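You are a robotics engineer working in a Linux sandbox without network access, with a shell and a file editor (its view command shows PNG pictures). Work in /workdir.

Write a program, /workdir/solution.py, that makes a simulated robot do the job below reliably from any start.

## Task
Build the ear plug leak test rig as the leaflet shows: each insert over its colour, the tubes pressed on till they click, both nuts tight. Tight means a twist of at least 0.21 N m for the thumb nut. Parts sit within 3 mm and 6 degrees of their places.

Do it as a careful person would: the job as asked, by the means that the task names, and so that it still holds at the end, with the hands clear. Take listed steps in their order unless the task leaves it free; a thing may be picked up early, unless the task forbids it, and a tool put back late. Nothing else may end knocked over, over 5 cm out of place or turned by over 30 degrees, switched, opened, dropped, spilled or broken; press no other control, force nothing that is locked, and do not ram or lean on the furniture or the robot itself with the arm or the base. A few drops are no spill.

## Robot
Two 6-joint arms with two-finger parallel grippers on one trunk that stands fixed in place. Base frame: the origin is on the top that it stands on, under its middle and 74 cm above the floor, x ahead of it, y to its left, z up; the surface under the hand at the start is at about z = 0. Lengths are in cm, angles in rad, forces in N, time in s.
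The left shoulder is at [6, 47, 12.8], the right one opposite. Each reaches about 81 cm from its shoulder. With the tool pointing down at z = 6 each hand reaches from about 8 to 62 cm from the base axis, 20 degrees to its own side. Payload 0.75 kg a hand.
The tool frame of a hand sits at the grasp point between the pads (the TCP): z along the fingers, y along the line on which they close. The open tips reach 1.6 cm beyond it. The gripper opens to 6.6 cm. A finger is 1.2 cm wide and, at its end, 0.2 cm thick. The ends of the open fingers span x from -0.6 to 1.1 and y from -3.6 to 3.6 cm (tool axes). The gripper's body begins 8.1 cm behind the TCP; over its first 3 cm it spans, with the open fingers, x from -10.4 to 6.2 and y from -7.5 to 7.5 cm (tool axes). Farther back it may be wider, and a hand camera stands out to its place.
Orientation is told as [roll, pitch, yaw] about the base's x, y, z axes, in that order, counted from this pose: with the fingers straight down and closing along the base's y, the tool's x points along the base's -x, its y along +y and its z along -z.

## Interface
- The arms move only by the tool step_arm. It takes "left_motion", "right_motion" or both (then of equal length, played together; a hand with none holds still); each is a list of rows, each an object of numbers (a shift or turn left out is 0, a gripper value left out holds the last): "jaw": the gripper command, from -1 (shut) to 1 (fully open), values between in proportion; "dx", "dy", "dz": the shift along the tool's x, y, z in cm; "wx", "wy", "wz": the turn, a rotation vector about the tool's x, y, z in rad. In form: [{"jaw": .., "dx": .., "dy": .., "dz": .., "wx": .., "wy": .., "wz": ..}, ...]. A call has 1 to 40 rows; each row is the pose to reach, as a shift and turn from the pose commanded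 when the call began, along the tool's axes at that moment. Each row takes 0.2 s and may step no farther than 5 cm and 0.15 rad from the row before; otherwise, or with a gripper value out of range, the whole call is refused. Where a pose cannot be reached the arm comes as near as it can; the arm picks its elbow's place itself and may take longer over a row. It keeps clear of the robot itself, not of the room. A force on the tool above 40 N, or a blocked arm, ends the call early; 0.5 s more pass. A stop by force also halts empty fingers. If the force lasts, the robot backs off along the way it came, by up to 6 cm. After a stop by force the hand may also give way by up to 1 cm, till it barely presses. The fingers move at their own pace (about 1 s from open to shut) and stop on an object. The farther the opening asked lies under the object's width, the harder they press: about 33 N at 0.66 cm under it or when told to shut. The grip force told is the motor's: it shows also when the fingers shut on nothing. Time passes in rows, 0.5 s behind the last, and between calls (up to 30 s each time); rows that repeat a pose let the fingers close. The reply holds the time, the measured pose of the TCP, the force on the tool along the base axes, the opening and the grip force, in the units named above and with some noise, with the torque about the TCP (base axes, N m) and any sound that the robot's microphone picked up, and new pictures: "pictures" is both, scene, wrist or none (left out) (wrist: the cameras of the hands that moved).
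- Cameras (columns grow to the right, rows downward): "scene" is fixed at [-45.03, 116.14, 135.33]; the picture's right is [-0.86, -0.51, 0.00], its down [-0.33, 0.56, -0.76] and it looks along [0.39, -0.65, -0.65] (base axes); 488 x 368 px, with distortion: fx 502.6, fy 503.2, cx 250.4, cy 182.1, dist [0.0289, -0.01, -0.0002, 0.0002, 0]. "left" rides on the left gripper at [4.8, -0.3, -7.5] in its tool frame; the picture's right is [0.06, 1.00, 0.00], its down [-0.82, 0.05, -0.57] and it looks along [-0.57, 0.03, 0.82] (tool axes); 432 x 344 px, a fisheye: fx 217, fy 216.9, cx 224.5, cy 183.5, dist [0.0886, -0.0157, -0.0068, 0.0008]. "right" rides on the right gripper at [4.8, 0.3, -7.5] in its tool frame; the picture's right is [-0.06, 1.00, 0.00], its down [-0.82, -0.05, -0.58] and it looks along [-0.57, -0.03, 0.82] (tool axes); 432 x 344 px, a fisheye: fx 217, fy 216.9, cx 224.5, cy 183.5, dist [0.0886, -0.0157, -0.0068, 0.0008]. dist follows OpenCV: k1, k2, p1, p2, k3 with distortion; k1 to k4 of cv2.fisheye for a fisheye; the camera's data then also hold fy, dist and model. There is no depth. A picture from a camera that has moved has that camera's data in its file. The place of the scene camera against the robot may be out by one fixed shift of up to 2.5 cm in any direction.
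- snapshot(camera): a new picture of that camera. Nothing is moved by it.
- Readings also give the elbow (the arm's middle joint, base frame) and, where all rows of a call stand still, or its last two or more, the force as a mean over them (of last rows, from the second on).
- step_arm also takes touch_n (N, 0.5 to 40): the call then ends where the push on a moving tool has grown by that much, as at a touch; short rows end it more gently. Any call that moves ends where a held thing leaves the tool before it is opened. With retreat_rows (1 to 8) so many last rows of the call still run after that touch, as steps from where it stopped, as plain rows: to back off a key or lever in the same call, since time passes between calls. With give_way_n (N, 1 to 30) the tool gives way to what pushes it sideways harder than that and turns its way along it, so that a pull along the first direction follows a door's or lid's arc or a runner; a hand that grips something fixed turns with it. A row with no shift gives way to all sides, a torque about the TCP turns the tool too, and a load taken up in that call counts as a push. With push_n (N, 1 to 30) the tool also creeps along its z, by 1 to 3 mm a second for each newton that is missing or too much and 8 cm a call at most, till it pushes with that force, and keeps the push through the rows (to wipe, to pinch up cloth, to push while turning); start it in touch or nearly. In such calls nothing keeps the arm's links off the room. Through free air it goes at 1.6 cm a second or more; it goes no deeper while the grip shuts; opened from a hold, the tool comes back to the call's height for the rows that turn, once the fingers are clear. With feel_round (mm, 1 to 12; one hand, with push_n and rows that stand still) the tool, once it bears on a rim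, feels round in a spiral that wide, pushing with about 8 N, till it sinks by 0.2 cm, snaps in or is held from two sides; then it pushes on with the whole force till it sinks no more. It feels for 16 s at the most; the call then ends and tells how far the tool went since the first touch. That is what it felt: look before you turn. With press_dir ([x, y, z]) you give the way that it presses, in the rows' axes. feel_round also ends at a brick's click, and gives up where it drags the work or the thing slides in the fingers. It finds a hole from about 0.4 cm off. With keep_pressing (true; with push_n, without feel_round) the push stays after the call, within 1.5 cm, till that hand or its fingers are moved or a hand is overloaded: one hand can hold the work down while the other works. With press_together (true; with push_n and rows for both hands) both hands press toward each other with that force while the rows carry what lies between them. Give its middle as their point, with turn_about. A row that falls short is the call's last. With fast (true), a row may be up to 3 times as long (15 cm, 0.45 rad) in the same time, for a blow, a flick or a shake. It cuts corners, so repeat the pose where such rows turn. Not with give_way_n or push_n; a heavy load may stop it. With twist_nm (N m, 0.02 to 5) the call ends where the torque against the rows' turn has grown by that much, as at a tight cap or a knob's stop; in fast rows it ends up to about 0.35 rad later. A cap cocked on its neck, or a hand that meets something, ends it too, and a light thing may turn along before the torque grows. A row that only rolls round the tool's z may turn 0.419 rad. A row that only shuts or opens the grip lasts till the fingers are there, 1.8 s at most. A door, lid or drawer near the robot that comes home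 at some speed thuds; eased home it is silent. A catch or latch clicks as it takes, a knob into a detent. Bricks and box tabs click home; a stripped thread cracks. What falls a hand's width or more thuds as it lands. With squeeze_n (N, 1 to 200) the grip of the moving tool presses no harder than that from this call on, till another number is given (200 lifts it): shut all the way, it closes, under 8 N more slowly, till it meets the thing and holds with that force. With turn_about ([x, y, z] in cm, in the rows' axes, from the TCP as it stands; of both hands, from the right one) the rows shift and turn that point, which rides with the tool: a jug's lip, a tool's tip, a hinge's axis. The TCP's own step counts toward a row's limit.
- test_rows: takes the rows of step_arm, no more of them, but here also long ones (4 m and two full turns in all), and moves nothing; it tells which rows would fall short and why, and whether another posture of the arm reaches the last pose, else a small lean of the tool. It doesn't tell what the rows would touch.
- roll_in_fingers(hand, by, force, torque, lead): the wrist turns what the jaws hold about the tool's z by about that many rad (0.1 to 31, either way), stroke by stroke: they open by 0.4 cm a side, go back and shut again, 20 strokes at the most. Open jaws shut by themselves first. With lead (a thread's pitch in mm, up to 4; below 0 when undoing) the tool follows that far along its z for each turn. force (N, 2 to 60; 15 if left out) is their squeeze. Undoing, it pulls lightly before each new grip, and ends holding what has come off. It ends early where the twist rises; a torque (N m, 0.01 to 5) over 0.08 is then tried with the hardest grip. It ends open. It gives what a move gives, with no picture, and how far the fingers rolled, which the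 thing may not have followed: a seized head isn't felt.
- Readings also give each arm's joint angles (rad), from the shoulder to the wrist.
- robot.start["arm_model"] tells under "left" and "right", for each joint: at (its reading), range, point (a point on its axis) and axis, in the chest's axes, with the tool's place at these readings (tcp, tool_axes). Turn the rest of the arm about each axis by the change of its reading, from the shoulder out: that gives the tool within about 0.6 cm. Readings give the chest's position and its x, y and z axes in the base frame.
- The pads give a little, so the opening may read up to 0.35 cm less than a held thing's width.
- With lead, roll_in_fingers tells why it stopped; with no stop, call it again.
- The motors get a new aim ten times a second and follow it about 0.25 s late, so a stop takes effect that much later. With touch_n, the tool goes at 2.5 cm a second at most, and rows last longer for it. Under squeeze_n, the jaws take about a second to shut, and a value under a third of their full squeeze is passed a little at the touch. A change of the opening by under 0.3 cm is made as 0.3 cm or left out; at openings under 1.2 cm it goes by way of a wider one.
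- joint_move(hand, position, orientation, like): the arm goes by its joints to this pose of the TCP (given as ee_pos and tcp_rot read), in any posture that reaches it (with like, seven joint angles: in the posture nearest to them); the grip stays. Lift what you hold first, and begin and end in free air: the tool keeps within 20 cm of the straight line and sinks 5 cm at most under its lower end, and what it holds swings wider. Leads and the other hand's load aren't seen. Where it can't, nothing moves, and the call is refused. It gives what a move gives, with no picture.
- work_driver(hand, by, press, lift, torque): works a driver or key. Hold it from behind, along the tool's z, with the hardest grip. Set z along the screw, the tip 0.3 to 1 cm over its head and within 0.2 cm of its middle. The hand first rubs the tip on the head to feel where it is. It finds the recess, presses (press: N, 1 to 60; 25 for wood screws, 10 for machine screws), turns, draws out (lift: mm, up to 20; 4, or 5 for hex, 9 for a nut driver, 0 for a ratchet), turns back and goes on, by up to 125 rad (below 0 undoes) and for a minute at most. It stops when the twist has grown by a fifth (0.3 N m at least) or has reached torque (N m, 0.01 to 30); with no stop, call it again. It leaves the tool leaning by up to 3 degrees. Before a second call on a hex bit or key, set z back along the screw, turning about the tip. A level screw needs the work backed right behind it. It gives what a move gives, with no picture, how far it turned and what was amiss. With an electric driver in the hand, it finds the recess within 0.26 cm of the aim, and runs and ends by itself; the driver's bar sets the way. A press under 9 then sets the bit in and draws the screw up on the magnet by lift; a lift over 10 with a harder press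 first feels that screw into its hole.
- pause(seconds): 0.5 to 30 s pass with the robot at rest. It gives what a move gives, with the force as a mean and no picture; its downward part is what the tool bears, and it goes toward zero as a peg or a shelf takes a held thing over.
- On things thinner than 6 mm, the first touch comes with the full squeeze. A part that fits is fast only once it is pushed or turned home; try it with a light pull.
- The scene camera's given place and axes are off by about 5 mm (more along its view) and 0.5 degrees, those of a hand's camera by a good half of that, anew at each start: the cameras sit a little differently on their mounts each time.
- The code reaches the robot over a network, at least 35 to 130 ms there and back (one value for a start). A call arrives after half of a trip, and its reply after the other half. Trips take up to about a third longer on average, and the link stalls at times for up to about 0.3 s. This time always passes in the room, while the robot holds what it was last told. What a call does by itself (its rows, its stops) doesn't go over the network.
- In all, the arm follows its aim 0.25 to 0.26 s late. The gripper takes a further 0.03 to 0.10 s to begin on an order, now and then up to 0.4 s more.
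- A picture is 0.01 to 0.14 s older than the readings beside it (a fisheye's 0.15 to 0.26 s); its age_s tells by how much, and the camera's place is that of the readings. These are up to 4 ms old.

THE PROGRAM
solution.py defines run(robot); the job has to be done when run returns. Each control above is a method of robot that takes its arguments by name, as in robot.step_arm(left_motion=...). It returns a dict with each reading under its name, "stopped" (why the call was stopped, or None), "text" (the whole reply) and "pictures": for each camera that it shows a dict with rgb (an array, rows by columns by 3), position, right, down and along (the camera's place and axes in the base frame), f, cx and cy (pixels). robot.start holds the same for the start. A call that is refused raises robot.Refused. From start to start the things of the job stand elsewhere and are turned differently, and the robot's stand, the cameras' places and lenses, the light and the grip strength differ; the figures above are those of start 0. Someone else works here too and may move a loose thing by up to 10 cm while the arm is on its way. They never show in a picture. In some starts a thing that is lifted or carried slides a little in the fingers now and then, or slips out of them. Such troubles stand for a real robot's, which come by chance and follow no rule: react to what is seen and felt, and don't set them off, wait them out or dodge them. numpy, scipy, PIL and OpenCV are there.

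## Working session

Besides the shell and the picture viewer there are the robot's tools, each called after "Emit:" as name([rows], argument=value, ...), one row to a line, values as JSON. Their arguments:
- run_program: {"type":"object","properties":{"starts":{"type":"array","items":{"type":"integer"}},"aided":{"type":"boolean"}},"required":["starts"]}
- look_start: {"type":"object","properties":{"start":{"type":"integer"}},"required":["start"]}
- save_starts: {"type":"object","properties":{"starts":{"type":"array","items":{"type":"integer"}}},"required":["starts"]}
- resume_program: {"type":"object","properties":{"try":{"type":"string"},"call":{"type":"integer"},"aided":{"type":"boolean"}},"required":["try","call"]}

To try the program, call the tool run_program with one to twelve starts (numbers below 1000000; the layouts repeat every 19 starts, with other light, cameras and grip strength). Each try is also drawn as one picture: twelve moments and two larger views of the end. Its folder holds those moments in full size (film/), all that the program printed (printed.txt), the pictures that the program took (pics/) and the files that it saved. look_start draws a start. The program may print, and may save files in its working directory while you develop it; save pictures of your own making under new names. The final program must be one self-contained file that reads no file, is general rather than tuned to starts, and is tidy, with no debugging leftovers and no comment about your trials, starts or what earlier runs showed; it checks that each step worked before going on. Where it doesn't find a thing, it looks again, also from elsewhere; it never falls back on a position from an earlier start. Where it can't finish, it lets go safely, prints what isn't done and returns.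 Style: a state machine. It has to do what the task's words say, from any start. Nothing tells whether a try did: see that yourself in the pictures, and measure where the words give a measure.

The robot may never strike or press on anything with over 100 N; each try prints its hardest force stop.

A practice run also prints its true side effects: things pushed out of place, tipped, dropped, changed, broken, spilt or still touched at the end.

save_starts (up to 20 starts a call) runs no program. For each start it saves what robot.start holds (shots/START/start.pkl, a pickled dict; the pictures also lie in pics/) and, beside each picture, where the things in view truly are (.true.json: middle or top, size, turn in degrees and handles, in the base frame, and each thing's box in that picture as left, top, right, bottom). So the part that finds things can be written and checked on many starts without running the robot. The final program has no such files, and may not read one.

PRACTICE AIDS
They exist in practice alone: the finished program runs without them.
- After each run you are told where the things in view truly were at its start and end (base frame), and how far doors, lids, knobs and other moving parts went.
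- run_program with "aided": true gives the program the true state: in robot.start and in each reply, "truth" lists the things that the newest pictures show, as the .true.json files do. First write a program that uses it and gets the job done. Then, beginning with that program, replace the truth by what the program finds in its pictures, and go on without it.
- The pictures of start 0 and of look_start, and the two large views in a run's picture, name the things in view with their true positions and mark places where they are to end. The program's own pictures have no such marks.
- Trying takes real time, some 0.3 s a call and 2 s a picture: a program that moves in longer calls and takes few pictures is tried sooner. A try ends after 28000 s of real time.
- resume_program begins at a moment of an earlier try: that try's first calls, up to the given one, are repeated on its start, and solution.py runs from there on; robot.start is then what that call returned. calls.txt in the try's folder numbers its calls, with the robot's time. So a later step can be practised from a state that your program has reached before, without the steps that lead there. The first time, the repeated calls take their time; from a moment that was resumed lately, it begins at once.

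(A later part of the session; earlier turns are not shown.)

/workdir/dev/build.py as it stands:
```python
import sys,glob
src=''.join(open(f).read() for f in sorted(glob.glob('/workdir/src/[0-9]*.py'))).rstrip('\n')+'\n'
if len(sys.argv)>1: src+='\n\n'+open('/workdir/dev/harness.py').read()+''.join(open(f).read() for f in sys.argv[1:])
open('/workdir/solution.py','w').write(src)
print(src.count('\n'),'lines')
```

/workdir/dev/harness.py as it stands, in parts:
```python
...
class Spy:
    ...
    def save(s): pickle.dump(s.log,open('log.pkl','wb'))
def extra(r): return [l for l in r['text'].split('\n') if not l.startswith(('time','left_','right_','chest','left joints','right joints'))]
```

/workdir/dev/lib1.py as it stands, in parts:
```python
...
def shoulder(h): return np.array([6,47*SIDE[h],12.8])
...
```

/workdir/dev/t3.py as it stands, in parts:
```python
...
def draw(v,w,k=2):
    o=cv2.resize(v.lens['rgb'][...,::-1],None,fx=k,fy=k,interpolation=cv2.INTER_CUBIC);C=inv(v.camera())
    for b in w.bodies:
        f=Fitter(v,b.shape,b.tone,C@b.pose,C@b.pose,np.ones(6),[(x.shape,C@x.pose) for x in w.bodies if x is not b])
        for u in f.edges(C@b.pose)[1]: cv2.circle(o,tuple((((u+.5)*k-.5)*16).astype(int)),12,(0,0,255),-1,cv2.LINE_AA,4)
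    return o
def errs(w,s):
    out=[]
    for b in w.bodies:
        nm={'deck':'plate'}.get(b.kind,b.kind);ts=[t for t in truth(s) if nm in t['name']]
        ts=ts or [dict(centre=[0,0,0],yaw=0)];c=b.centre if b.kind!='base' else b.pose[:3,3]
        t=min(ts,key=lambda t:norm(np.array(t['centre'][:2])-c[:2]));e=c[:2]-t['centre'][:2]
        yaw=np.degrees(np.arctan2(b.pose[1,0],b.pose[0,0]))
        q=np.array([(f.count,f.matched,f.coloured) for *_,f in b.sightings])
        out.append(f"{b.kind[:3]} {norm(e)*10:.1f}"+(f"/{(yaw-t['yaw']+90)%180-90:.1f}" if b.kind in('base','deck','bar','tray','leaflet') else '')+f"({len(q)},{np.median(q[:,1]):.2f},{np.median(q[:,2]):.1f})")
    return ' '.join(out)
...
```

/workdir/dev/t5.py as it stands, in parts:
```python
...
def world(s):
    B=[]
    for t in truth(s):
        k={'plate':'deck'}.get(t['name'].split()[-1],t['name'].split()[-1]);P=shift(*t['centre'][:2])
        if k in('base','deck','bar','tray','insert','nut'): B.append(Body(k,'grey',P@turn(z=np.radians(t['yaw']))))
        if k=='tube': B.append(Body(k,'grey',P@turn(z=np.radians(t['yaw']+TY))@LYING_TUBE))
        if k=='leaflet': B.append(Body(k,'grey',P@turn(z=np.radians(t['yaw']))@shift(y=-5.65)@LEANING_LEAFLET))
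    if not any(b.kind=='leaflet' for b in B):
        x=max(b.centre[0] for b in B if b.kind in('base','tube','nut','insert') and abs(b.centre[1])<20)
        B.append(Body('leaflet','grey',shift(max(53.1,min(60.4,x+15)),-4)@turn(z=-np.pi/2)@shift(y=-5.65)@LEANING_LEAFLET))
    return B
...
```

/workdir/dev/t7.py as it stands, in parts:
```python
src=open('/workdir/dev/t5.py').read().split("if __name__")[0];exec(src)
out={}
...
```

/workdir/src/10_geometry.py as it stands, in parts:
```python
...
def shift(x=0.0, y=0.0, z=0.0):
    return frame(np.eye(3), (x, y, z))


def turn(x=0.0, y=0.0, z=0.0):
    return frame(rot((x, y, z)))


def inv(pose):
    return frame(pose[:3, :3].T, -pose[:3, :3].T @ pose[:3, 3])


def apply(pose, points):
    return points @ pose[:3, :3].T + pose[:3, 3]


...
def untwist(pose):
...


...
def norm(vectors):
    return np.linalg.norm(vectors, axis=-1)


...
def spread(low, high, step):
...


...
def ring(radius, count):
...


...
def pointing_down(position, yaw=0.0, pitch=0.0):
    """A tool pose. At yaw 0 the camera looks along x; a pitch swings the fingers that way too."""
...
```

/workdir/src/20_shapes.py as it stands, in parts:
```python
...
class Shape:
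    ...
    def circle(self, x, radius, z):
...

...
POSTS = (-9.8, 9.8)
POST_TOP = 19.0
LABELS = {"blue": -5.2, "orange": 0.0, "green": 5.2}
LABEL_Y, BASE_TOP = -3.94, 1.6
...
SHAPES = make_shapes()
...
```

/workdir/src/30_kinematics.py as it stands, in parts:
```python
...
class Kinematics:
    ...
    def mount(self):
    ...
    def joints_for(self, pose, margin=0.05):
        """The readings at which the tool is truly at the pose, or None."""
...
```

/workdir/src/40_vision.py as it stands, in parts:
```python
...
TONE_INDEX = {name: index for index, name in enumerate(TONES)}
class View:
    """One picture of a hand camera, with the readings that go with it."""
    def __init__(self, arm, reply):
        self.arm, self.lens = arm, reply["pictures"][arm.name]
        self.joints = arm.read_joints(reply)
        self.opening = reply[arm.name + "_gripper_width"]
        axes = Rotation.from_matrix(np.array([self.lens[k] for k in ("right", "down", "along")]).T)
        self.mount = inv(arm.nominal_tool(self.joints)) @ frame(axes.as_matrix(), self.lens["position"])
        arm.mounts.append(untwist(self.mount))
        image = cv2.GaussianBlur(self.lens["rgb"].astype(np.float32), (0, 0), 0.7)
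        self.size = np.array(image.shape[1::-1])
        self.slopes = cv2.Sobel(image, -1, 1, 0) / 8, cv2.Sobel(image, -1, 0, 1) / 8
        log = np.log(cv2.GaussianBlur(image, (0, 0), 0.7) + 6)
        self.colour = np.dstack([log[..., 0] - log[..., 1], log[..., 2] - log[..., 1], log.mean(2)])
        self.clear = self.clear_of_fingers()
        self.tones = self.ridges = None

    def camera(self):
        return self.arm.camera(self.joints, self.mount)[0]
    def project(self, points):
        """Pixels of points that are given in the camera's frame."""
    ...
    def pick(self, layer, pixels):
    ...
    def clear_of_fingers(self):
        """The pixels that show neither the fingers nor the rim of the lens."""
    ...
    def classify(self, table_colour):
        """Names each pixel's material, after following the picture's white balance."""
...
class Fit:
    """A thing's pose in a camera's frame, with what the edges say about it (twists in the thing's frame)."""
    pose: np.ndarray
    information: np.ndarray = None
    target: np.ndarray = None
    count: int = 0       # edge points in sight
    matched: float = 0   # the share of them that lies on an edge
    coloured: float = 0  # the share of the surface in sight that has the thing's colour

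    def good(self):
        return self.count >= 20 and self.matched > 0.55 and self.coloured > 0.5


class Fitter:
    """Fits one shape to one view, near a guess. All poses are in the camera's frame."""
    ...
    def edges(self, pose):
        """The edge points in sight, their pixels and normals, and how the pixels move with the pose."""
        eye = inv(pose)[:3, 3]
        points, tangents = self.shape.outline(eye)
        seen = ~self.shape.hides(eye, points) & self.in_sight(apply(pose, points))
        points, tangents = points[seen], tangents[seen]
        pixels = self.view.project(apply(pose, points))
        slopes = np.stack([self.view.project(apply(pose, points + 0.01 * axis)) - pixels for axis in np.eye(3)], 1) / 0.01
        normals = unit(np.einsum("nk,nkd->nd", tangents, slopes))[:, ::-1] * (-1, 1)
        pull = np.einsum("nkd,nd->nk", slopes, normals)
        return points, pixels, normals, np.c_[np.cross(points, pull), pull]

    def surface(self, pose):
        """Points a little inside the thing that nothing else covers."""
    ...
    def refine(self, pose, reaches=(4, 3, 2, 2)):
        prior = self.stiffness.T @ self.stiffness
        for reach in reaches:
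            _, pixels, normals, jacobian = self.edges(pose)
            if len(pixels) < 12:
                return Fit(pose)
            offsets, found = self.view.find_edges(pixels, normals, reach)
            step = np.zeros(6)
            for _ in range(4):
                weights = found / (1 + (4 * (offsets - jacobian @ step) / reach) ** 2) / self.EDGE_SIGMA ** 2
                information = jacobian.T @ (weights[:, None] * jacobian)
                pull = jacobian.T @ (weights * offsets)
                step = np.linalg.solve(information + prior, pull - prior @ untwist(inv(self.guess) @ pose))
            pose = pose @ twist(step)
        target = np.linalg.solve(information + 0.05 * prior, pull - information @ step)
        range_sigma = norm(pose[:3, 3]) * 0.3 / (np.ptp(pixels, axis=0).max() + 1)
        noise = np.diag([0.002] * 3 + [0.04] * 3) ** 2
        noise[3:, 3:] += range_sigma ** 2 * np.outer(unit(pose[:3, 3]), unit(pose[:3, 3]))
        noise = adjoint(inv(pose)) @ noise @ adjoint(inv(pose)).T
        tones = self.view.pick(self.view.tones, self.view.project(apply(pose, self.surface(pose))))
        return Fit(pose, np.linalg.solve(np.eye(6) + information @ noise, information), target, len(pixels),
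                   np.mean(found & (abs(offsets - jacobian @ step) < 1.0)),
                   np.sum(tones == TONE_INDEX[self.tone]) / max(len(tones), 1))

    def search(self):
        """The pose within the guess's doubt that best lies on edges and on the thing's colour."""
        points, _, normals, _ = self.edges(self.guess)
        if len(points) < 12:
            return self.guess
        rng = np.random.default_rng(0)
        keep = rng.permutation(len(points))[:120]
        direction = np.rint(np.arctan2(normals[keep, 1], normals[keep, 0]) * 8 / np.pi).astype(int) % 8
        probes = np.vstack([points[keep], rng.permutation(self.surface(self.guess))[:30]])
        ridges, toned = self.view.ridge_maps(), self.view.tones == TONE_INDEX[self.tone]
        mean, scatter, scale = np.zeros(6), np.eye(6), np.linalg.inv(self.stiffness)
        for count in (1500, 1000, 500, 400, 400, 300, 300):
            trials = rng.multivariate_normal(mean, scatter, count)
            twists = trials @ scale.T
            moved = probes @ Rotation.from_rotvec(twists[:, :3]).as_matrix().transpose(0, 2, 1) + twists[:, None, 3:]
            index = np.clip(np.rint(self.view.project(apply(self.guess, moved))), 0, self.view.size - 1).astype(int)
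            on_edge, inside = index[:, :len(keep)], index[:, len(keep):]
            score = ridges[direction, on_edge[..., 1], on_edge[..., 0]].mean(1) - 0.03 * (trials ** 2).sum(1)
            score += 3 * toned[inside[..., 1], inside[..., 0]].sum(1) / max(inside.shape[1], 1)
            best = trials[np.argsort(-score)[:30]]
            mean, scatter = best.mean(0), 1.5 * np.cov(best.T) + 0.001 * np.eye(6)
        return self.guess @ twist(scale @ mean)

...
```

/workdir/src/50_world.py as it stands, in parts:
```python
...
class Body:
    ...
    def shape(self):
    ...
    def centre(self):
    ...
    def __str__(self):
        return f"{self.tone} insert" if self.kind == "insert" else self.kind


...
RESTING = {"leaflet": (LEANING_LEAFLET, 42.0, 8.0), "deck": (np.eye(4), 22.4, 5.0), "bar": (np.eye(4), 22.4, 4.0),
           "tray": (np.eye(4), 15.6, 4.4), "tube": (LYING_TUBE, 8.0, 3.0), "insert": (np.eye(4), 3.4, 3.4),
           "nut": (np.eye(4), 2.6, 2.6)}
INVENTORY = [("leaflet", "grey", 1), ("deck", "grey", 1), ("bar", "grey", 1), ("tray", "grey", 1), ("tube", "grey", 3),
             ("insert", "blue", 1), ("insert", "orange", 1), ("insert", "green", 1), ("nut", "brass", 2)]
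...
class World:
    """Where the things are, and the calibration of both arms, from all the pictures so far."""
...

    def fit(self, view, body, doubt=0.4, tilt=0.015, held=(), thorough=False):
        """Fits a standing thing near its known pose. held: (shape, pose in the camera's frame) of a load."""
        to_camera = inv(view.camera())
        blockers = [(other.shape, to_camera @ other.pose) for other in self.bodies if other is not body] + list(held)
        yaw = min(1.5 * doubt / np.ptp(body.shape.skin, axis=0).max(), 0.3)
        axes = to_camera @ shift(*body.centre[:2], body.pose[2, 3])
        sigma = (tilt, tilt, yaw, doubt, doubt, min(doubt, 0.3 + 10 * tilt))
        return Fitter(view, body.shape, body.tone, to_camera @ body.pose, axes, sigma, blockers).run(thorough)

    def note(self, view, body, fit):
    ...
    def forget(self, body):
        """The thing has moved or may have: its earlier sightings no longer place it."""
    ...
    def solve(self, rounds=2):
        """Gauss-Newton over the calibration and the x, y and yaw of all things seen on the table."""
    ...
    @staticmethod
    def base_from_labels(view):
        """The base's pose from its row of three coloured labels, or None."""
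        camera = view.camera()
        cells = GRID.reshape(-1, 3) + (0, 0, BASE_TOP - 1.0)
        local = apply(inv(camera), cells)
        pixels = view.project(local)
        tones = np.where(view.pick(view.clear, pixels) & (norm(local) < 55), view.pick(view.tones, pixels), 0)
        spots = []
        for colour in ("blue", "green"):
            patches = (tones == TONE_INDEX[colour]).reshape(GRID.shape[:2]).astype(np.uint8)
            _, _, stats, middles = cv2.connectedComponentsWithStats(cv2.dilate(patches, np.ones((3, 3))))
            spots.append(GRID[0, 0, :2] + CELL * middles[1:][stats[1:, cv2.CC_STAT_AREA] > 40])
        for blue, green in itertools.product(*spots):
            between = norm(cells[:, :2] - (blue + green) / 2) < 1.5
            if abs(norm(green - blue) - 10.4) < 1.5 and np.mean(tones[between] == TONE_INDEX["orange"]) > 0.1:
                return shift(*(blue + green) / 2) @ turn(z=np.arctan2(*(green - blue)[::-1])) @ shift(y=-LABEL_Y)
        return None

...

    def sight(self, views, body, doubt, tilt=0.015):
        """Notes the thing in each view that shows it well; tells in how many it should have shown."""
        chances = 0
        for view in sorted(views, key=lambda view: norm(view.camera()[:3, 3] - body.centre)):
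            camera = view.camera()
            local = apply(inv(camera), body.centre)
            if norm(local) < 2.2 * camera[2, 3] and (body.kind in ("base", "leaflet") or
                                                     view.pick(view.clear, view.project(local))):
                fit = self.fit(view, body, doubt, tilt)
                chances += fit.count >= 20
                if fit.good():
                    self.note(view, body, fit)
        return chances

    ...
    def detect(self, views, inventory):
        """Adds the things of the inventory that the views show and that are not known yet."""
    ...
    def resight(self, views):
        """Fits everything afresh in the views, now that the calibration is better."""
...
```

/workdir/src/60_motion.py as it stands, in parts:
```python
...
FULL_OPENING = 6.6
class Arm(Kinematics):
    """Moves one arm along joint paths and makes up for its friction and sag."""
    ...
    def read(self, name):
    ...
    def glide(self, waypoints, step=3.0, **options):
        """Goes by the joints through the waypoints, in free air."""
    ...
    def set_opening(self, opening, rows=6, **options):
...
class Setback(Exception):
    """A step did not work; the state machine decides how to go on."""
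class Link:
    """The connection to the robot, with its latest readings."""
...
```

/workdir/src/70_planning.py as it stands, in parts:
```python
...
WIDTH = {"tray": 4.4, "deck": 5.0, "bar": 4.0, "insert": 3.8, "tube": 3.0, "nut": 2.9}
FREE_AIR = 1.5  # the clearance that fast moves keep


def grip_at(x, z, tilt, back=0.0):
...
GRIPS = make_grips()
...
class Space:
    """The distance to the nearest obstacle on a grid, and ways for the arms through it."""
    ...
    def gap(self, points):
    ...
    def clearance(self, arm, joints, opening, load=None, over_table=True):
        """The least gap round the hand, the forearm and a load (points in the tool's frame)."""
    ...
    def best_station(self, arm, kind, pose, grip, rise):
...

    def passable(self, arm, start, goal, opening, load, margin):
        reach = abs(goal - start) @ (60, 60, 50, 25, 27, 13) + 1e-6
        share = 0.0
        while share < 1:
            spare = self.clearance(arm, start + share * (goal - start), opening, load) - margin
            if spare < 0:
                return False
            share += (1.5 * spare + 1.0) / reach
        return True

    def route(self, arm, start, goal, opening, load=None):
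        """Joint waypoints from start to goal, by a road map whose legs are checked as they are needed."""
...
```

```bash
cd /workdir; python - <<'E'
p='src/40_vision.py';s=open(p).read()
s=s.replace('''    coloured: float = 0  # the share of the surface in sight that has the thing's colour

    def good(self):
        return self.count >= 20 and self.matched > 0.55 and self.coloured > 0.5
''','''    weakest: float = 0   # that share for the edges of the worst direction
    coloured: float = 0  # the share of the surface in sight that has the thing's colour

    def good(self):
        return self.count >= 20 and self.matched > 0.55 and self.weakest > 0.35 and self.coloured > 0.5
''')
s=s.replace("        return points, pixels, normals, np.c_[np.cross(points, pull), pull]","        return points, abs(tangents).argmax(1), pixels, normals, np.c_[np.cross(points, pull), pull]")
s=s.replace("_, pixels, normals, jacobian = self.edges(pose)","_, runs, pixels, normals, jacobian = self.edges(pose)")
s=s.replace("points, _, normals, _ = self.edges(self.guess)","points, _, _, normals, _ = self.edges(self.guess)")
s=s.replace('''"""The edge points in sight, their pixels and normals, and how the pixels move with the pose."""''','''"""The edge points in sight, the axis each runs along, pixels, normals, and how they move with the pose."""''')
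a=s.index("        tones = self.view.pick(self.view.tones, self.view.project(apply(pose, self.surface(pose))))");b=s.index("    def search(")
s=s[:a]+'''        hits = found & (abs(offsets - jacobian @ step) < 1.0)
        weakest = min((hits[runs == axis].sum() + 3) / ((runs == axis).sum() + 4) for axis in range(3))
        return Fit(pose, np.linalg.solve(np.eye(6) + information @ noise, information), target, len(pixels),
                   hits.mean(), weakest, self.share(pose, self.tone))

    def share(self, pose, tone):
        """How much of the thing's place shows this material; low where little of it is in sight."""
        tones = self.view.pick(self.view.tones, self.view.project(apply(pose, self.surface(pose))))
        return np.sum(tones == TONE_INDEX[tone]) / (len(tones) + 3)

'''+s[b:]
open(p,'w').write(s)

p='src/50_world.py';s=open(p).read()
s=s.replace('''    def fit(self, view, body, doubt=0.4, tilt=0.015, held=(), thorough=False):
        """Fits a standing thing near its known pose. held: (shape, pose in the camera's frame) of a load."""
        to_camera = inv(view.camera())
        blockers = [(other.shape, to_camera @ other.pose) for other in self.bodies if other is not body] + list(held)
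''','''    def fitter(self, view, body, doubt=0.4, tilt=0.015, camera=None):
        """The fitter for a standing thing near its known pose."""
        to_camera = inv(view.camera() if camera is None else camera)
        blockers = [(other.shape, to_camera @ other.pose) for other in self.bodies if other is not body] + view.loads
''')
s=s.replace("axes, sigma, blockers).run(thorough)","axes, sigma, blockers)")
a=s.index("        for blue, green in itertools.product(*spots):");b=s.index("    def sight(")
s=s[:a]+'''        return [shift(*(blue + green) / 2) @ turn(z=np.arctan2(*(green - blue)[::-1])) @ shift(y=-LABEL_Y)
                for blue, green in itertools.product(*spots) if abs(norm(green - blue) - 10.4) < 1.5]

    def find_base(self, views):
        """Locks on to the base by its labels, which gives the first calibration."""
        for view in views:
            for pose in self.bases_from_labels(view):
                fit = self.fitter(view, Body("base", "grey", pose), 0.5, 0.04).run(thorough=True)
                if fit.good() and fit.count > 120 and fit.matched > 0.7:
                    if self.base is None:
                        self.base = Body("base", "grey", pose)
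                        self.bodies.insert(0, self.base)
                    self.note(view, self.base, fit)
                    self.solve(4)
                    break

'''+s[b:]
s=s.replace("def base_from_labels(view):","def bases_from_labels(view):").replace("\"\"\"The base's pose from its row of three coloured labels, or None.\"\"\"","\"\"\"The poses of the base that pairs of blue and green patches suggest.\"\"\"")
s=s.replace("> 40])","> 25])")
s=s.replace("fit = self.fit(view, body, doubt, tilt)","fit = self.fitter(view, body, doubt, tilt).run()")
s=s.rstrip('\n')+'''

    def update(self, view):
        """Checks the standing things against a new view. Gives those that it showed; drops those that are gone."""
        camera, shown = view.camera(), []
        for body in [body for body in self.bodies if body.seat is None and norm(body.centre - camera[:3, 3]) < 42]:
            fitter = self.fitter(view, body)
            fit = fitter.run()
            if fit.good():
                miss = untwist(inv(fit.pose) @ fitter.guess) - fit.target
                if miss @ fit.information @ miss > 60:
                    self.forget(body)
                self.note(view, body, fit)
                shown.append(body)
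            elif fitter.share(fitter.guess, "table") > 0.6:
                self.remove(body)
        self.solve()
        return shown

    def remove(self, body):
        self.forget(body)
        self.bodies.remove(body)


'''
open(p,'w').write(s)
p='src/40_vision.py';s=open(p).read()
s=s.replace("        self.tones = self.ridges = None\n","        self.tones = self.ridges = None\n        self.loads = []  # the shape of what the hand holds, with its pose in the camera's frame\n")
open(p,'w').write(s)
s=open('dev/t3.py').read().replace("f.edges(C@b.pose)[1]","f.edges(C@b.pose)[2]").replace("(f.count,f.matched,f.coloured)","(f.count,f.matched,f.weakest)").replace("{np.median(q[:,2]):.1f}","{np.min(q[:,2]):.2f}")
open('dev/t3.py','w').write(s)
s=open('dev/t5.py').read()
s=s.replace("""        x=max(b.centre[0]""","""        LF=pickle.load(open('/workdir/dev/leaflets.pkl','rb'))
        if s in LF: return B+[Body('leaflet','grey',LF[s])]
        x=max(b.centre[0]""")
open('dev/t5.py','w').write(s)
E
cat > src/80_builder.py <<'E'
# ------------------------------------------------------------------------------------ the job

@dataclass
class Step:
    """One part's way into the rig."""
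    kind: str
    tone: str
    seat: np.ndarray  # its pose on the base
    depth: float      # how far above that it first meets the rig

    def __str__(self):
        return f"{self.tone} insert" if self.kind == "insert" else f"{self.kind} at x = {self.seat[0, 3]:.1f}"


STEPS = [Step("tray", "grey", shift(z=BASE_TOP), 0.5), Step("deck", "grey", shift(z=5.6), POST_TOP - 5.6)]
STEPS += [Step("insert", colour, shift(x=x, z=5.6), 1.0) for colour, x in LABELS.items()]
STEPS += [Step("tube", "grey", shift(x=x, z=7.8), 2.2) for x in LABELS.values()]
STEPS += [Step("bar", "grey", shift(z=15.8), POST_TOP - 15.8)]
STEPS += [Step("nut", "brass", shift(x=x, z=POST_TOP - 0.2), 0.2) for x in POSTS]
# Tool poses of the left arm from which its camera sees the table: position, yaw, pitch.
SURVEY = [((36, 32, 27), 0.0, -0.15), ((18, 28, 27), -0.2, -0.3), ((17, 9, 27), -0.5, -0.15), ((22, 7, 27), 0.1, 0.35),
          ((31, 9, 27), -0.3, 0.0), ((31, 13, 26), -1.5, 0.3), ((39, 17, 27), -2.2, 0.2), ((44, 20, 28), -0.7, 0.1)]
PARKING = ((30, 44, 28), 0.0, 0.0)
LIFT = 5.5


def mirrored(arm, position, yaw, pitch):
    return pointing_down(np.multiply(position, (1, arm.side, 1)), yaw * arm.side, pitch)


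class Builder:
    """The state machine. Each state is a method that gives the next state."""

    def __init__(self, robot):
        self.link = Link(robot)
        self.arms = [Arm(name, self.link) for name in ("left", "right")]
        self.world = World(self.arms)
        self.todo = list(STEPS)
        self.table_colour = self.space = None
        self.part = self.pick = self.drop = None  # the part at hand, and where it is taken and left
        self.spot = None                          # its place on the table, if it goes there first
        self.grip = None                          # the tool in the part's frame, while it is held

    @property
    def step(self):
        return self.todo[0]

    @property
    def arm(self):
        return self.pick.arm

    def load(self):
        return None if self.grip is None else apply(inv(self.grip), self.part.shape.skin)

    # -- moving and looking

    def travel(self, arm, goal):
        opening = arm.read("gripper_width")
        reply = arm.glide(self.space.route(arm, arm.joints, goal, opening, self.load()))
        if reply["stopped"]:
            raise Setback("stopped on the way: " + reply["stopped"])

    def park(self, arm):
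        goal = arm.joints_for(mirrored(arm, *PARKING))
        if abs(arm.joints - goal).max() > 0.15:
            self.travel(arm, goal)

    def take_view(self, arm):
        view = View(arm, arm.rest(5, picture=True))
        if self.table_colour is not None:
            view.classify(self.table_colour)
        return view

    def look(self, arm):
        """Takes a picture, measures what the hand holds and checks the table. Gives the things it showed."""
        self.view = view = self.take_view(arm)
        if self.grip is not None:
            self.measure_grip(view)
        return self.world.update(view)

    def measure_grip(self, view):
        to_camera = inv(view.arm.mount())
        sigma = (0.03, 0.1, 0.04, 0.3, 0.08, 0.3)
        fitter = Fitter(view, self.part.shape, self.part.tone, to_camera @ inv(self.grip), to_camera @ shift(z=1.0), sigma)
        fit = fitter.run()
        if not fit.good():
            raise Setback("the part does not show in the hand")
        self.grip = inv(view.arm.mount() @ fit.pose)
        view.loads = [(self.part.shape, fit.pose)]

    def vantage(self, arm, near):
        """Joints close to the pose from which the camera sees much of the base past the load."""
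        options = []
        for radius, lift in itertools.product((0, 4, 8), (0, 4)):
            for offset in ring(radius, 8 if radius else 1):
                joints = arm.joints_for(shift(*offset + (0, 0, lift)) @ near)
                if joints is not None and self.space.clearance(arm, joints, WIDTH[self.part.kind], self.load()) >= FREE_AIR:
                    fitter = self.world.fitter(self.view, self.world.base, camera=arm.tool(joints) @ arm.mount())
                    options.append((min(len(fitter.edges(fitter.guess)[0]), 220) - 6 * (radius + lift), joints))
        return max(options, key=lambda option: option[0])[1] if options else None

    # -- states

    def survey(self):
        views = []
        for arm in self.arms:
            x, y, _ = arm.tool(arm.joints)[:3, 3]
            if abs(y) < 20:
                arm.glide([arm.joints_for(pointing_down((x - 2, y + 3 * arm.side, 26)))])
            arm.glide([arm.joints_for(mirrored(arm, *PARKING))], jaw=1)
        for arm in self.arms:
            for pose in SURVEY:
                arm.glide([arm.joints_for(mirrored(arm, *pose))])
                views.append(self.take_view(arm))
            arm.glide([arm.joints_for(mirrored(arm, *PARKING))])
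        self.table_colour = np.median(np.vstack([view.colour[:140][view.clear[:140]][::7] for view in views]), axis=0)
        for view in views:
            view.classify(self.table_colour)
        self.world.find_base(views)
        self.world.resight(views)
        self.world.detect(views, INVENTORY)
        for arm in self.arms:
            arm.mount_doubt = 8
        for view in views:
            view.clear = view.clear_of_fingers()
        self.world.resight(views)
        return self.plan

    def plan(self):
        step, world = self.step, self.world
        seat = world.base.pose @ step.seat
        parts = [body for body in world.bodies if (body.kind, body.tone) == (step.kind, step.tone) and body.seat is None]
        if not parts:
            raise Setback("the part is not in sight")
        plans = []
        for part in parts:
            space = Space([body for body in world.bodies if body is not part])
            picks = space.stations(self.arms, step.kind, part.pose, LIFT, GRIPS[step.kind])
            grips = GRIPS[step.kind][:1] if step.kind == "nut" else GRIPS[step.kind]
            drops = space.stations(self.arms, step.kind, seat, step.depth + 1.0, grips)
            plans.append((space.direct(picks, drops), part, space, picks, drops))
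        (cost, self.pick, self.drop), self.part, self.space, picks, drops = min(plans, key=lambda plan: plan[0][0])
        self.spot = None
        if self.pick is None:
            self.pick, self.drop, self.spot = self.space.relay(step.kind, picks, drops)
        return self.approach

    def approach(self):
        for arm in self.arms:
            if arm is not self.arm:
                self.park(arm)
        before = self.part.pose
        self.travel(self.arm, self.pick.top)
        self.arm.set_opening(FULL_OPENING, 3)
        shown = self.look(self.arm)
        if self.part not in shown or norm(untwist(inv(before) @ self.part.pose)[3:]) > 0.6:
            raise Setback("the part is not where it was")
        return self.grasp

    def grasp(self):
        arm, kind = self.arm, self.part.kind
        tool = self.pick.tool(self.part.pose)
        arm.straight(shift(z=self.pick.height) @ tool, 1.0, jaw=min(2 * (WIDTH[kind] + 1.6) / FULL_OPENING - 1, 1))
        for height in (3.0, 1.0, 0.35, 0.0):
            arm.straight(shift(z=height) @ tool, 0.5)
        arm.set_opening(0, 8)
        if abs(arm.read("gripper_width") - WIDTH[kind] + 0.15) > 0.45:
            raise Setback("the fingers did not close on the part")
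        self.world.remove(self.part)
        self.grip = inv(self.part.pose) @ arm.tool(arm.joints)
        arm.straight(shift(z=self.pick.height) @ tool, 1.0)
        self.look(arm)
        return self.carry

    def goal(self):
        """The tool's pose with the part in its next place."""
        place = self.world.base.pose @ self.step.seat if self.spot is None else self.spot
        return place @ self.drop.symmetry @ inv(self.pick.symmetry) @ self.grip

    def carry(self):
        arm = self.arm
        if self.spot is None:
            joints = self.vantage(arm, arm.tool(self.drop.top))
            if joints is not None:
                self.travel(arm, joints)
                self.world.forget(self.world.base)
                self.look(arm)
        joints = arm.joints_for(shift(z=self.drop.height) @ self.goal(), margin=0)
        self.travel(arm, self.drop.top if joints is None else joints)
        self.look(arm)
        return self.seat

    def seat(self):
        arm, goal = self.arm, self.goal()
        depth = self.step.depth if self.spot is None else 0
        for height in (1.0, 0.6, 0.3):
            arm.straight(shift(z=depth + height) @ goal, 0.8 if height == 1 else 0.2)
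        for height in spread(-0.1, depth + 0.3, 0.5 if depth < 4 else 1.0)[-2::-1]:
            arm.straight(shift(z=height) @ goal, 0.2, learn=False)
            if arm.tool(arm.joints)[2, 3] - goal[2, 3] > height + 0.45:
                raise Setback("the part is blocked")
        return self.release

    def release(self):
        arm, goal = self.arm, self.goal()
        arm.aim = arm.joints
        arm.set_opening(min(WIDTH[self.part.kind] + 1.6, FULL_OPENING))
        self.part.pose = goal @ inv(self.grip)
        self.part.seat = inv(self.world.base.pose) @ self.part.pose if self.spot is None else None
        self.world.bodies.append(self.part)
        self.grip = None
        arm.straight(shift(z=self.drop.height) @ goal, 0.8)
        self.look(arm)
        if self.spot is None:
            self.todo.pop(0)
        self.space = Space(self.world.bodies)
        return self.plan if self.todo else None


E
python - <<'E'
p='/workdir/src/70_planning.py';s=open(p).read()
s=s.replace('''    def passable(''','''    def stations(self, arms, kind, pose, rise, grips):
        """The best station for each arm and grip that has one."""
        found = {}
        for arm, (cost, grip) in itertools.product(arms, grips):
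            station = self.best_station(arm, kind, pose, grip, rise)
            if station:
                station.cost += cost / 2
                found[arm, id(grip)] = station
        return found

    @staticmethod
    def direct(picks, drops):
        """The cheapest pair of stations with the same arm and grip: (cost, pick, drop)."""
        pairs = [(pick.cost + drops[key].cost, pick, drops[key]) for key, pick in picks.items() if key in drops]
        return min(pairs, key=lambda pair: pair[0], default=(np.inf, None, None))

    def relay(self, kind, picks, drops):
        """A spot on the table from which the part can go on to the rig: (pick, drop at the spot, its pose there)."""
        if not picks or not drops:
            raise Setback("no grip reaches the part" if drops else "no grip reaches its place")
        rest, length, width = RESTING[kind]
        ends = [sorted(stations.values(), key=lambda station: station.cost)[:4] for stations in (picks, drops)]
        spots = []
        for x, y, yaw in itertools.product(range(8, 46, 2), range(-30, 31, 2), np.arange(1 if length == width else 8) * np.pi / 8):
            pose = shift(x, y) @ turn(z=yaw) @ rest
            room = self.gap(apply(pose, SHAPES[kind].skin[::3])).min()
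            strain = sum(min(max(norm(station.arm.shoulder[:2] - (x, y)) - 42, 0) for station in end) for end in ends)
            if room > 1.2:
                spots.append((12 / min(room, 6) + 0.2 * strain + 0.02 * abs(x - 20), pose))
        best = (np.inf,)
        for tried, (_, pose) in enumerate(sorted(spots, key=lambda spot: spot[0])[:150]):
            legs = [min(((station.cost + other.cost, station, other) for station in end
                         if (other := self.best_station(station.arm, kind, pose, station.grip, LIFT))),
                        key=lambda leg: leg[0], default=None) for end in ends]
            if all(legs) and legs[0][0] + legs[1][0] < best[0]:
                best = (legs[0][0] + legs[1][0], legs[0][1], legs[0][2], pose)
            if tried > 12 and best[0] < np.inf:
                break
        if best[0] == np.inf:
            raise Setback("there is no spot to pass the part on")
        return best[1:]

    def passable(''')
s=s.replace("FREE_AIR = 1.5  # the clearance that fast moves keep\n","FREE_AIR = 1.5  # the clearance that fast moves keep\nLIFT = 5.5      # how high a part is lifted off the table\n")
open(p,'w').write(s)
p='/workdir/src/80_builder.py';s=open(p).read()
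s=s.replace("LIFT = 5.5\n","");open(p,'w').write(s)
E
cat > dev/dbg.py <<'E'
def overlay(b,view,name,extra=(),k=2):
    o=cv2.resize(view.lens['rgb'][...,::-1],None,fx=k,fy=k,interpolation=cv2.INTER_CUBIC);C=inv(view.camera())
    items=[(x.shape,C@x.pose,(0,0,255)) for x in b.world.bodies]+[(s,p,(255,0,255)) for s,p in list(view.loads)+list(extra)]
    for i,(s,p,col) in enumerate(items):
        f=Fitter(view,s,'grey',p,p,np.ones(6),[(a,c) for j,(a,c,_) in enumerate(items) if j!=i])
        for u in f.edges(p)[2]: cv2.circle(o,tuple((((u+.5)*k-.5)*16).astype(int)),10,col,-1,cv2.LINE_AA,4)
    cv2.putText(o,name,(4,16),0,0.6,(0,255,255),1);cv2.imwrite(name+'.jpg',o)
class Debug(Builder):
    verbose=True
    def __init__(s,robot):
        s.spy=Spy(robot);super().__init__(s.spy);s.t0=time.time()
        for a in s.arms:
            def wrap(a,old):
                def straight(pose,step,**k):
                    r=old(pose,step,**k);M=a.tool(a.joints)
                    if s.verbose or r['stopped']: print('   #%d z %.2f err'%(s.n(),pose[2,3]),(M-pose)[:3,3]*10,'F',a.read('force'),'w',a.read('gripper_width'),*extra(r))
                    return r
                return straight
            a.straight=wrap(a,a.straight)
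    def n(s): return len(s.spy.log)-1
    def look(s,arm):
        g=s.grip;P=s.world.base.pose if s.world.base else None;old=list(s.world.bodies)
        try: shown=super().look(arm)
        finally: overlay(s,s.view,'v%03d'%s.n())
        d=untwist(inv(P)@s.world.base.pose)
        print('   #%d look'%s.n(),''.join(x.kind[0] for x in shown),'base d %.2f %.2f %.2f'%(d[3]*10,d[4]*10,np.degrees(d[2])),*(['grip d',untwist(g@inv(s.grip))*np.r_[[57.3]*3,[10]*3]] if g is not None else []),*['GONE '+str(x) for x in old if x not in s.world.bodies])
        return shown
def drive(b,state,stop=lambda b,st:False):
    try:
        while state and not stop(b,state):
            print('#%d t%.0f/%.0f %s %s'%(b.n(),b.link.readings['time'],time.time()-b.t0,state.__name__,b.step if b.todo else ''),flush=True)
            st=state;state=state()
            if st.__name__=='plan': print('   ',b.arm.name,b.part.centre,'cost %.1f %.1f'%(b.pick.cost,b.drop.cost),'tilt %.0f'%np.degrees(np.arctan2(-b.pick.grip[0,2],-b.pick.grip[2,2])),'h',b.pick.height,b.drop.height,'' if b.spot is None else b.spot[:2,3])
    except Exception: print(traceback.format_exc()[-900:])
    finally: b.spy.save()
E
cat > dev/e3.py <<'E'
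def run(robot):
    b=Debug(robot);drive(b,b.survey,lambda b,st:len(b.todo)<9)
E
python dev/build.py dev/dbg.py dev/e3.py; python dev/t3.py runs/007_start33 runs/007_start25
```

```text
1343 lines
33 lllllllrrr 13 t 3.5 0.4 11.3 4.9 bas 3.0/0.4(16,0.84,0.57) lea 564.8/-89.9(13,0.87,0.46) dec 2.4/0.5(11,0.95,0.75) bar 1.6/0.4(1,0.75,0.73) tra 2.2/0.2(10,0.76,0.60) tub 2.3(7,0.85,0.55) tub 3.2(10,0.73,0.44) tub 3.4(7,0.73,0.43) ins 0.5(5,0.72,0.60) ins 2.2(9,0.74,0.57) ins 2.3(7,0.70,0.60) nut 2.3(14,0.84,0.50) nut 3.3(6,0.86,0.70)
25 lllrrrrr 13 t 3.0 0.4 8.9 4.9 bas 4.0/-0.6(14,0.89,0.65) lea 40.8/-0.6(13,0.78,0.41) dec 7.3/-0.4(7,0.95,0.75) bar 2.8/-0.2(6,0.91,0.75) tra 3.9/-0.1(6,0.82,0.54) tub 2.7(11,0.77,0.44) tub 4.1(11,0.76,0.53) tub 6.3(11,0.74,0.44) ins 6.0(11,0.68,0.52) ins 3.1(7,0.74,0.53) ins 7.4(8,0.71,0.48) nut 6.7(9,0.82,0.60) nut 6.2(8,0.85,0.70)
```

Emit:
run_program(starts=[19])

```text
start 19: the program ran to its end; ended at 275 s after 87 calls; force stops 0; side effects: leak deck is still touched; picture: runs/011_start19/film.png
truly, at the start (base frame, cm): leak rig base middle [32.3, -1.0, 9.5], turned -80.0 degrees; drip tray middle [17.8, 3.5, 1.3], turned -78.0 degrees; deck plate middle [35.0, 16.0, 0.5], turned 0.0 degrees; canal insert middle [6.1, -7.5, 2.2], turned -169.0 degrees; canal insert middle [27.0, -17.4, 2.2], turned -14.0 degrees; canal insert middle [36.4, 26.8, 2.2], turned -58.0 degrees; clamp bar middle [41.6, -35.2, 0.6], turned 74.0 degrees; water tube middle [45.5, 7.4, 1.5], turned 37.0 degrees; water tube middle [45.1, -2.0, 1.5], turned -97.0 degrees; water tube middle [17.5, -37.2, 1.5], turned 165.0 degrees; thumb nut middle [29.2, 24.5, 0.8], turned 117.0 degrees; thumb nut middle [12.8, 17.3,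 0.8], turned -146.0 degrees; teal swim shirt middle [33.3, 62.0, 3.0], its own corners (two of the hem, then the upper outer ends) [[25.6, 64.1, 0.2], [32.2, 59.1, 0.5], [32.1, 53.4, 0.1], [27.8, 70.9, 0.1]], the middle of its top edge [43.2, 59.5, 0.9], 18% lying open
truly, at the end (base frame, cm): leak rig base middle [32.3, -1.0, 9.5], turned -80.0 degrees; drip tray middle [32.4, -1.2, 3.0], turned -80.0 degrees; deck plate middle [32.3, -1.0, 12.4], turned 100.0 degrees; canal insert middle [6.1, -7.5, 2.2], turned -169.0 degrees; canal insert middle [27.0, -17.4, 2.2], turned -14.0 degrees; clamp bar middle [41.6, -35.2, 0.6], turned 74.0 degrees; water tube middle [45.5, 7.4, 1.5], turned 37.0 degrees; water tube middle [45.1, -2.0, 1.5], turned -97.0 degrees; water tube middle [17.5, -37.2, 1.5], turned 165.0 degrees; thumb nut middle [29.2, 24.5, 0.8], turned 117.0 degrees; thumb nut middle [12.8, 17.3, 0.8], turned -146.0 degrees; leak rig leaflet middle [60.4, -4.0, 13.3], turned -90.0 degrees
 -0.09 -0.44 -0.2   0.16]
   #53 look ltti base d -0.00 0.06 -0.02 grip d [ 0.18  0.13  0.01 -0.01  0.09 -0.08]
#53 t175/143 seat tray at x = 0.0
   #54 z 5.82 err [-0.82 -1.21 -0.36] F [ 0.6 -1.3  1.8] w 4.22
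   #55 z 5.42 err [ 1.17  1.55 -0.37] F [ 1.  -2.4  2.6] w 4.22
   #56 z 5.12 err [-0.09 -0.12  0.72] F [ 2.6 -1.3  1.4] w 4.22
   #57 z 4.67 err [-0.62  0.19  0.73] F [ 1.3 -1.7  1.8] w 4.22
   #58 z 4.22 err [ 1.01 -0.25  2.26] F [-5.6 11.1  4.6] w 4.22
#58 t190/158 release tray at x = 0.0
   #60 z 14.82 err [-0.82  0.21 -5.14] F [-0.5  0.8 -3.7] w 6.04
   #61 look blttii base d 0.23 0.04 0.16
#61 t198/165 plan deck at x = 0.0
    left [35.05 15.98  0.5 ] cost 2.1 1.6 tilt -14 h 5.5 15.9 
#61 t198/166 approach deck at x = 0.0
   #64 look bdin base d 0.04 -0.16 -0.01
#64 t209/175 grasp deck at x = 0.0
   #65 z 7.47 err [ 0.32 -0.48  3.28] F [-4.2  5.8 -1.5] w 6.61
   #66 z 4.97 err [1.13 0.01 2.46] F [ 0.8 -1.2  1.9] w 6.61
   #67 z 2.97 err [-0.99 -0.79  1.37] F [ 1.9 -1.2  2.3] w 6.61
   #68 z 2.32 err [ 1.38  1.15 -0.08] F [ 0.4 -0.9  2.2] w 6.61
   #69 z 1.97 err [-0.47 -0.98 -0.33] F [0.7 0.3 1.7] w 6.61
   #71 z 7.47 err [ 0.28  1.44 -5.77] F [-0.2  0.3 -5.1] w 4.94
   #72 look bi base d -0.01 -0.10 0.01 grip d [-0.1  -0.48 -0.09 -0.74 -0.02  0.21]
#72 t228/193 carry deck at x = 0.0
   #74 look l base d 0.00 0.00 0.00 grip d [-0.4   0.25  0.15 -0.7  -0.21  0.67]
   #76 look ltti base d 0.00 0.00 0.00 grip d [ 0.48 -0.29 -0.13  0.5   0.16 -0.58]
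#76 t243/211 seat deck at x = 0.0
   #77 z 21.94 err [ 2.45 -1.2  -7.35] F [  6.6 -12.4   3.4] w 4.94
   #78 z 21.54 err [ 0.96 -0.44 -3.62] F [  7.8 -12.1   3.6] w 4.94
   #79 z 21.24 err [-1.1  -0.2  -2.47] F [  6.8 -11.7   2.6] w 4.94
   #80 z 20.26 err [0.77 0.46 3.02] F [  4.8 -10.7   2.4] w 4.94
   #81 z 19.27 err [-0.18 -0.94  0.71] F [  6.  -10.3   1.4] w 4.94
   #82 z 18.29 err [ 0.97  0.07 -0.47] F [  6.7 -11.4   1.8] w 4.94
   #83 z 17.30 err [ 0.53 -0.46  3.45] F [ 5.  -8.7  1.9] w 4.94
   #84 z 16.31 err [-0.01 -0.59  0.93] F [ 5.  -9.1  1.9] w 4.94
   #85 z 15.33 err [ 0.13 -0.32  2.78] F [ 2.1 -4.9  1.2] w 4.94
   #86 z 14.34 err [-0.06  0.12  4.11] F [ 2.1 -3.6  2.1] w 4.94
   #87 z 13.36 err [ 0.83 -0.38  5.01] F [ 1.9 -3.6  1.1] w 4.94
Traceback (most recent call last):
  File "solution.py", line 1338, in drive
    st=state;state=state()
                   ~~~~~^^
  File "solution.py", line 1278, in seat
    raise Setback("the part is blocked")
<run_path>.Setback: the part is blocked
```

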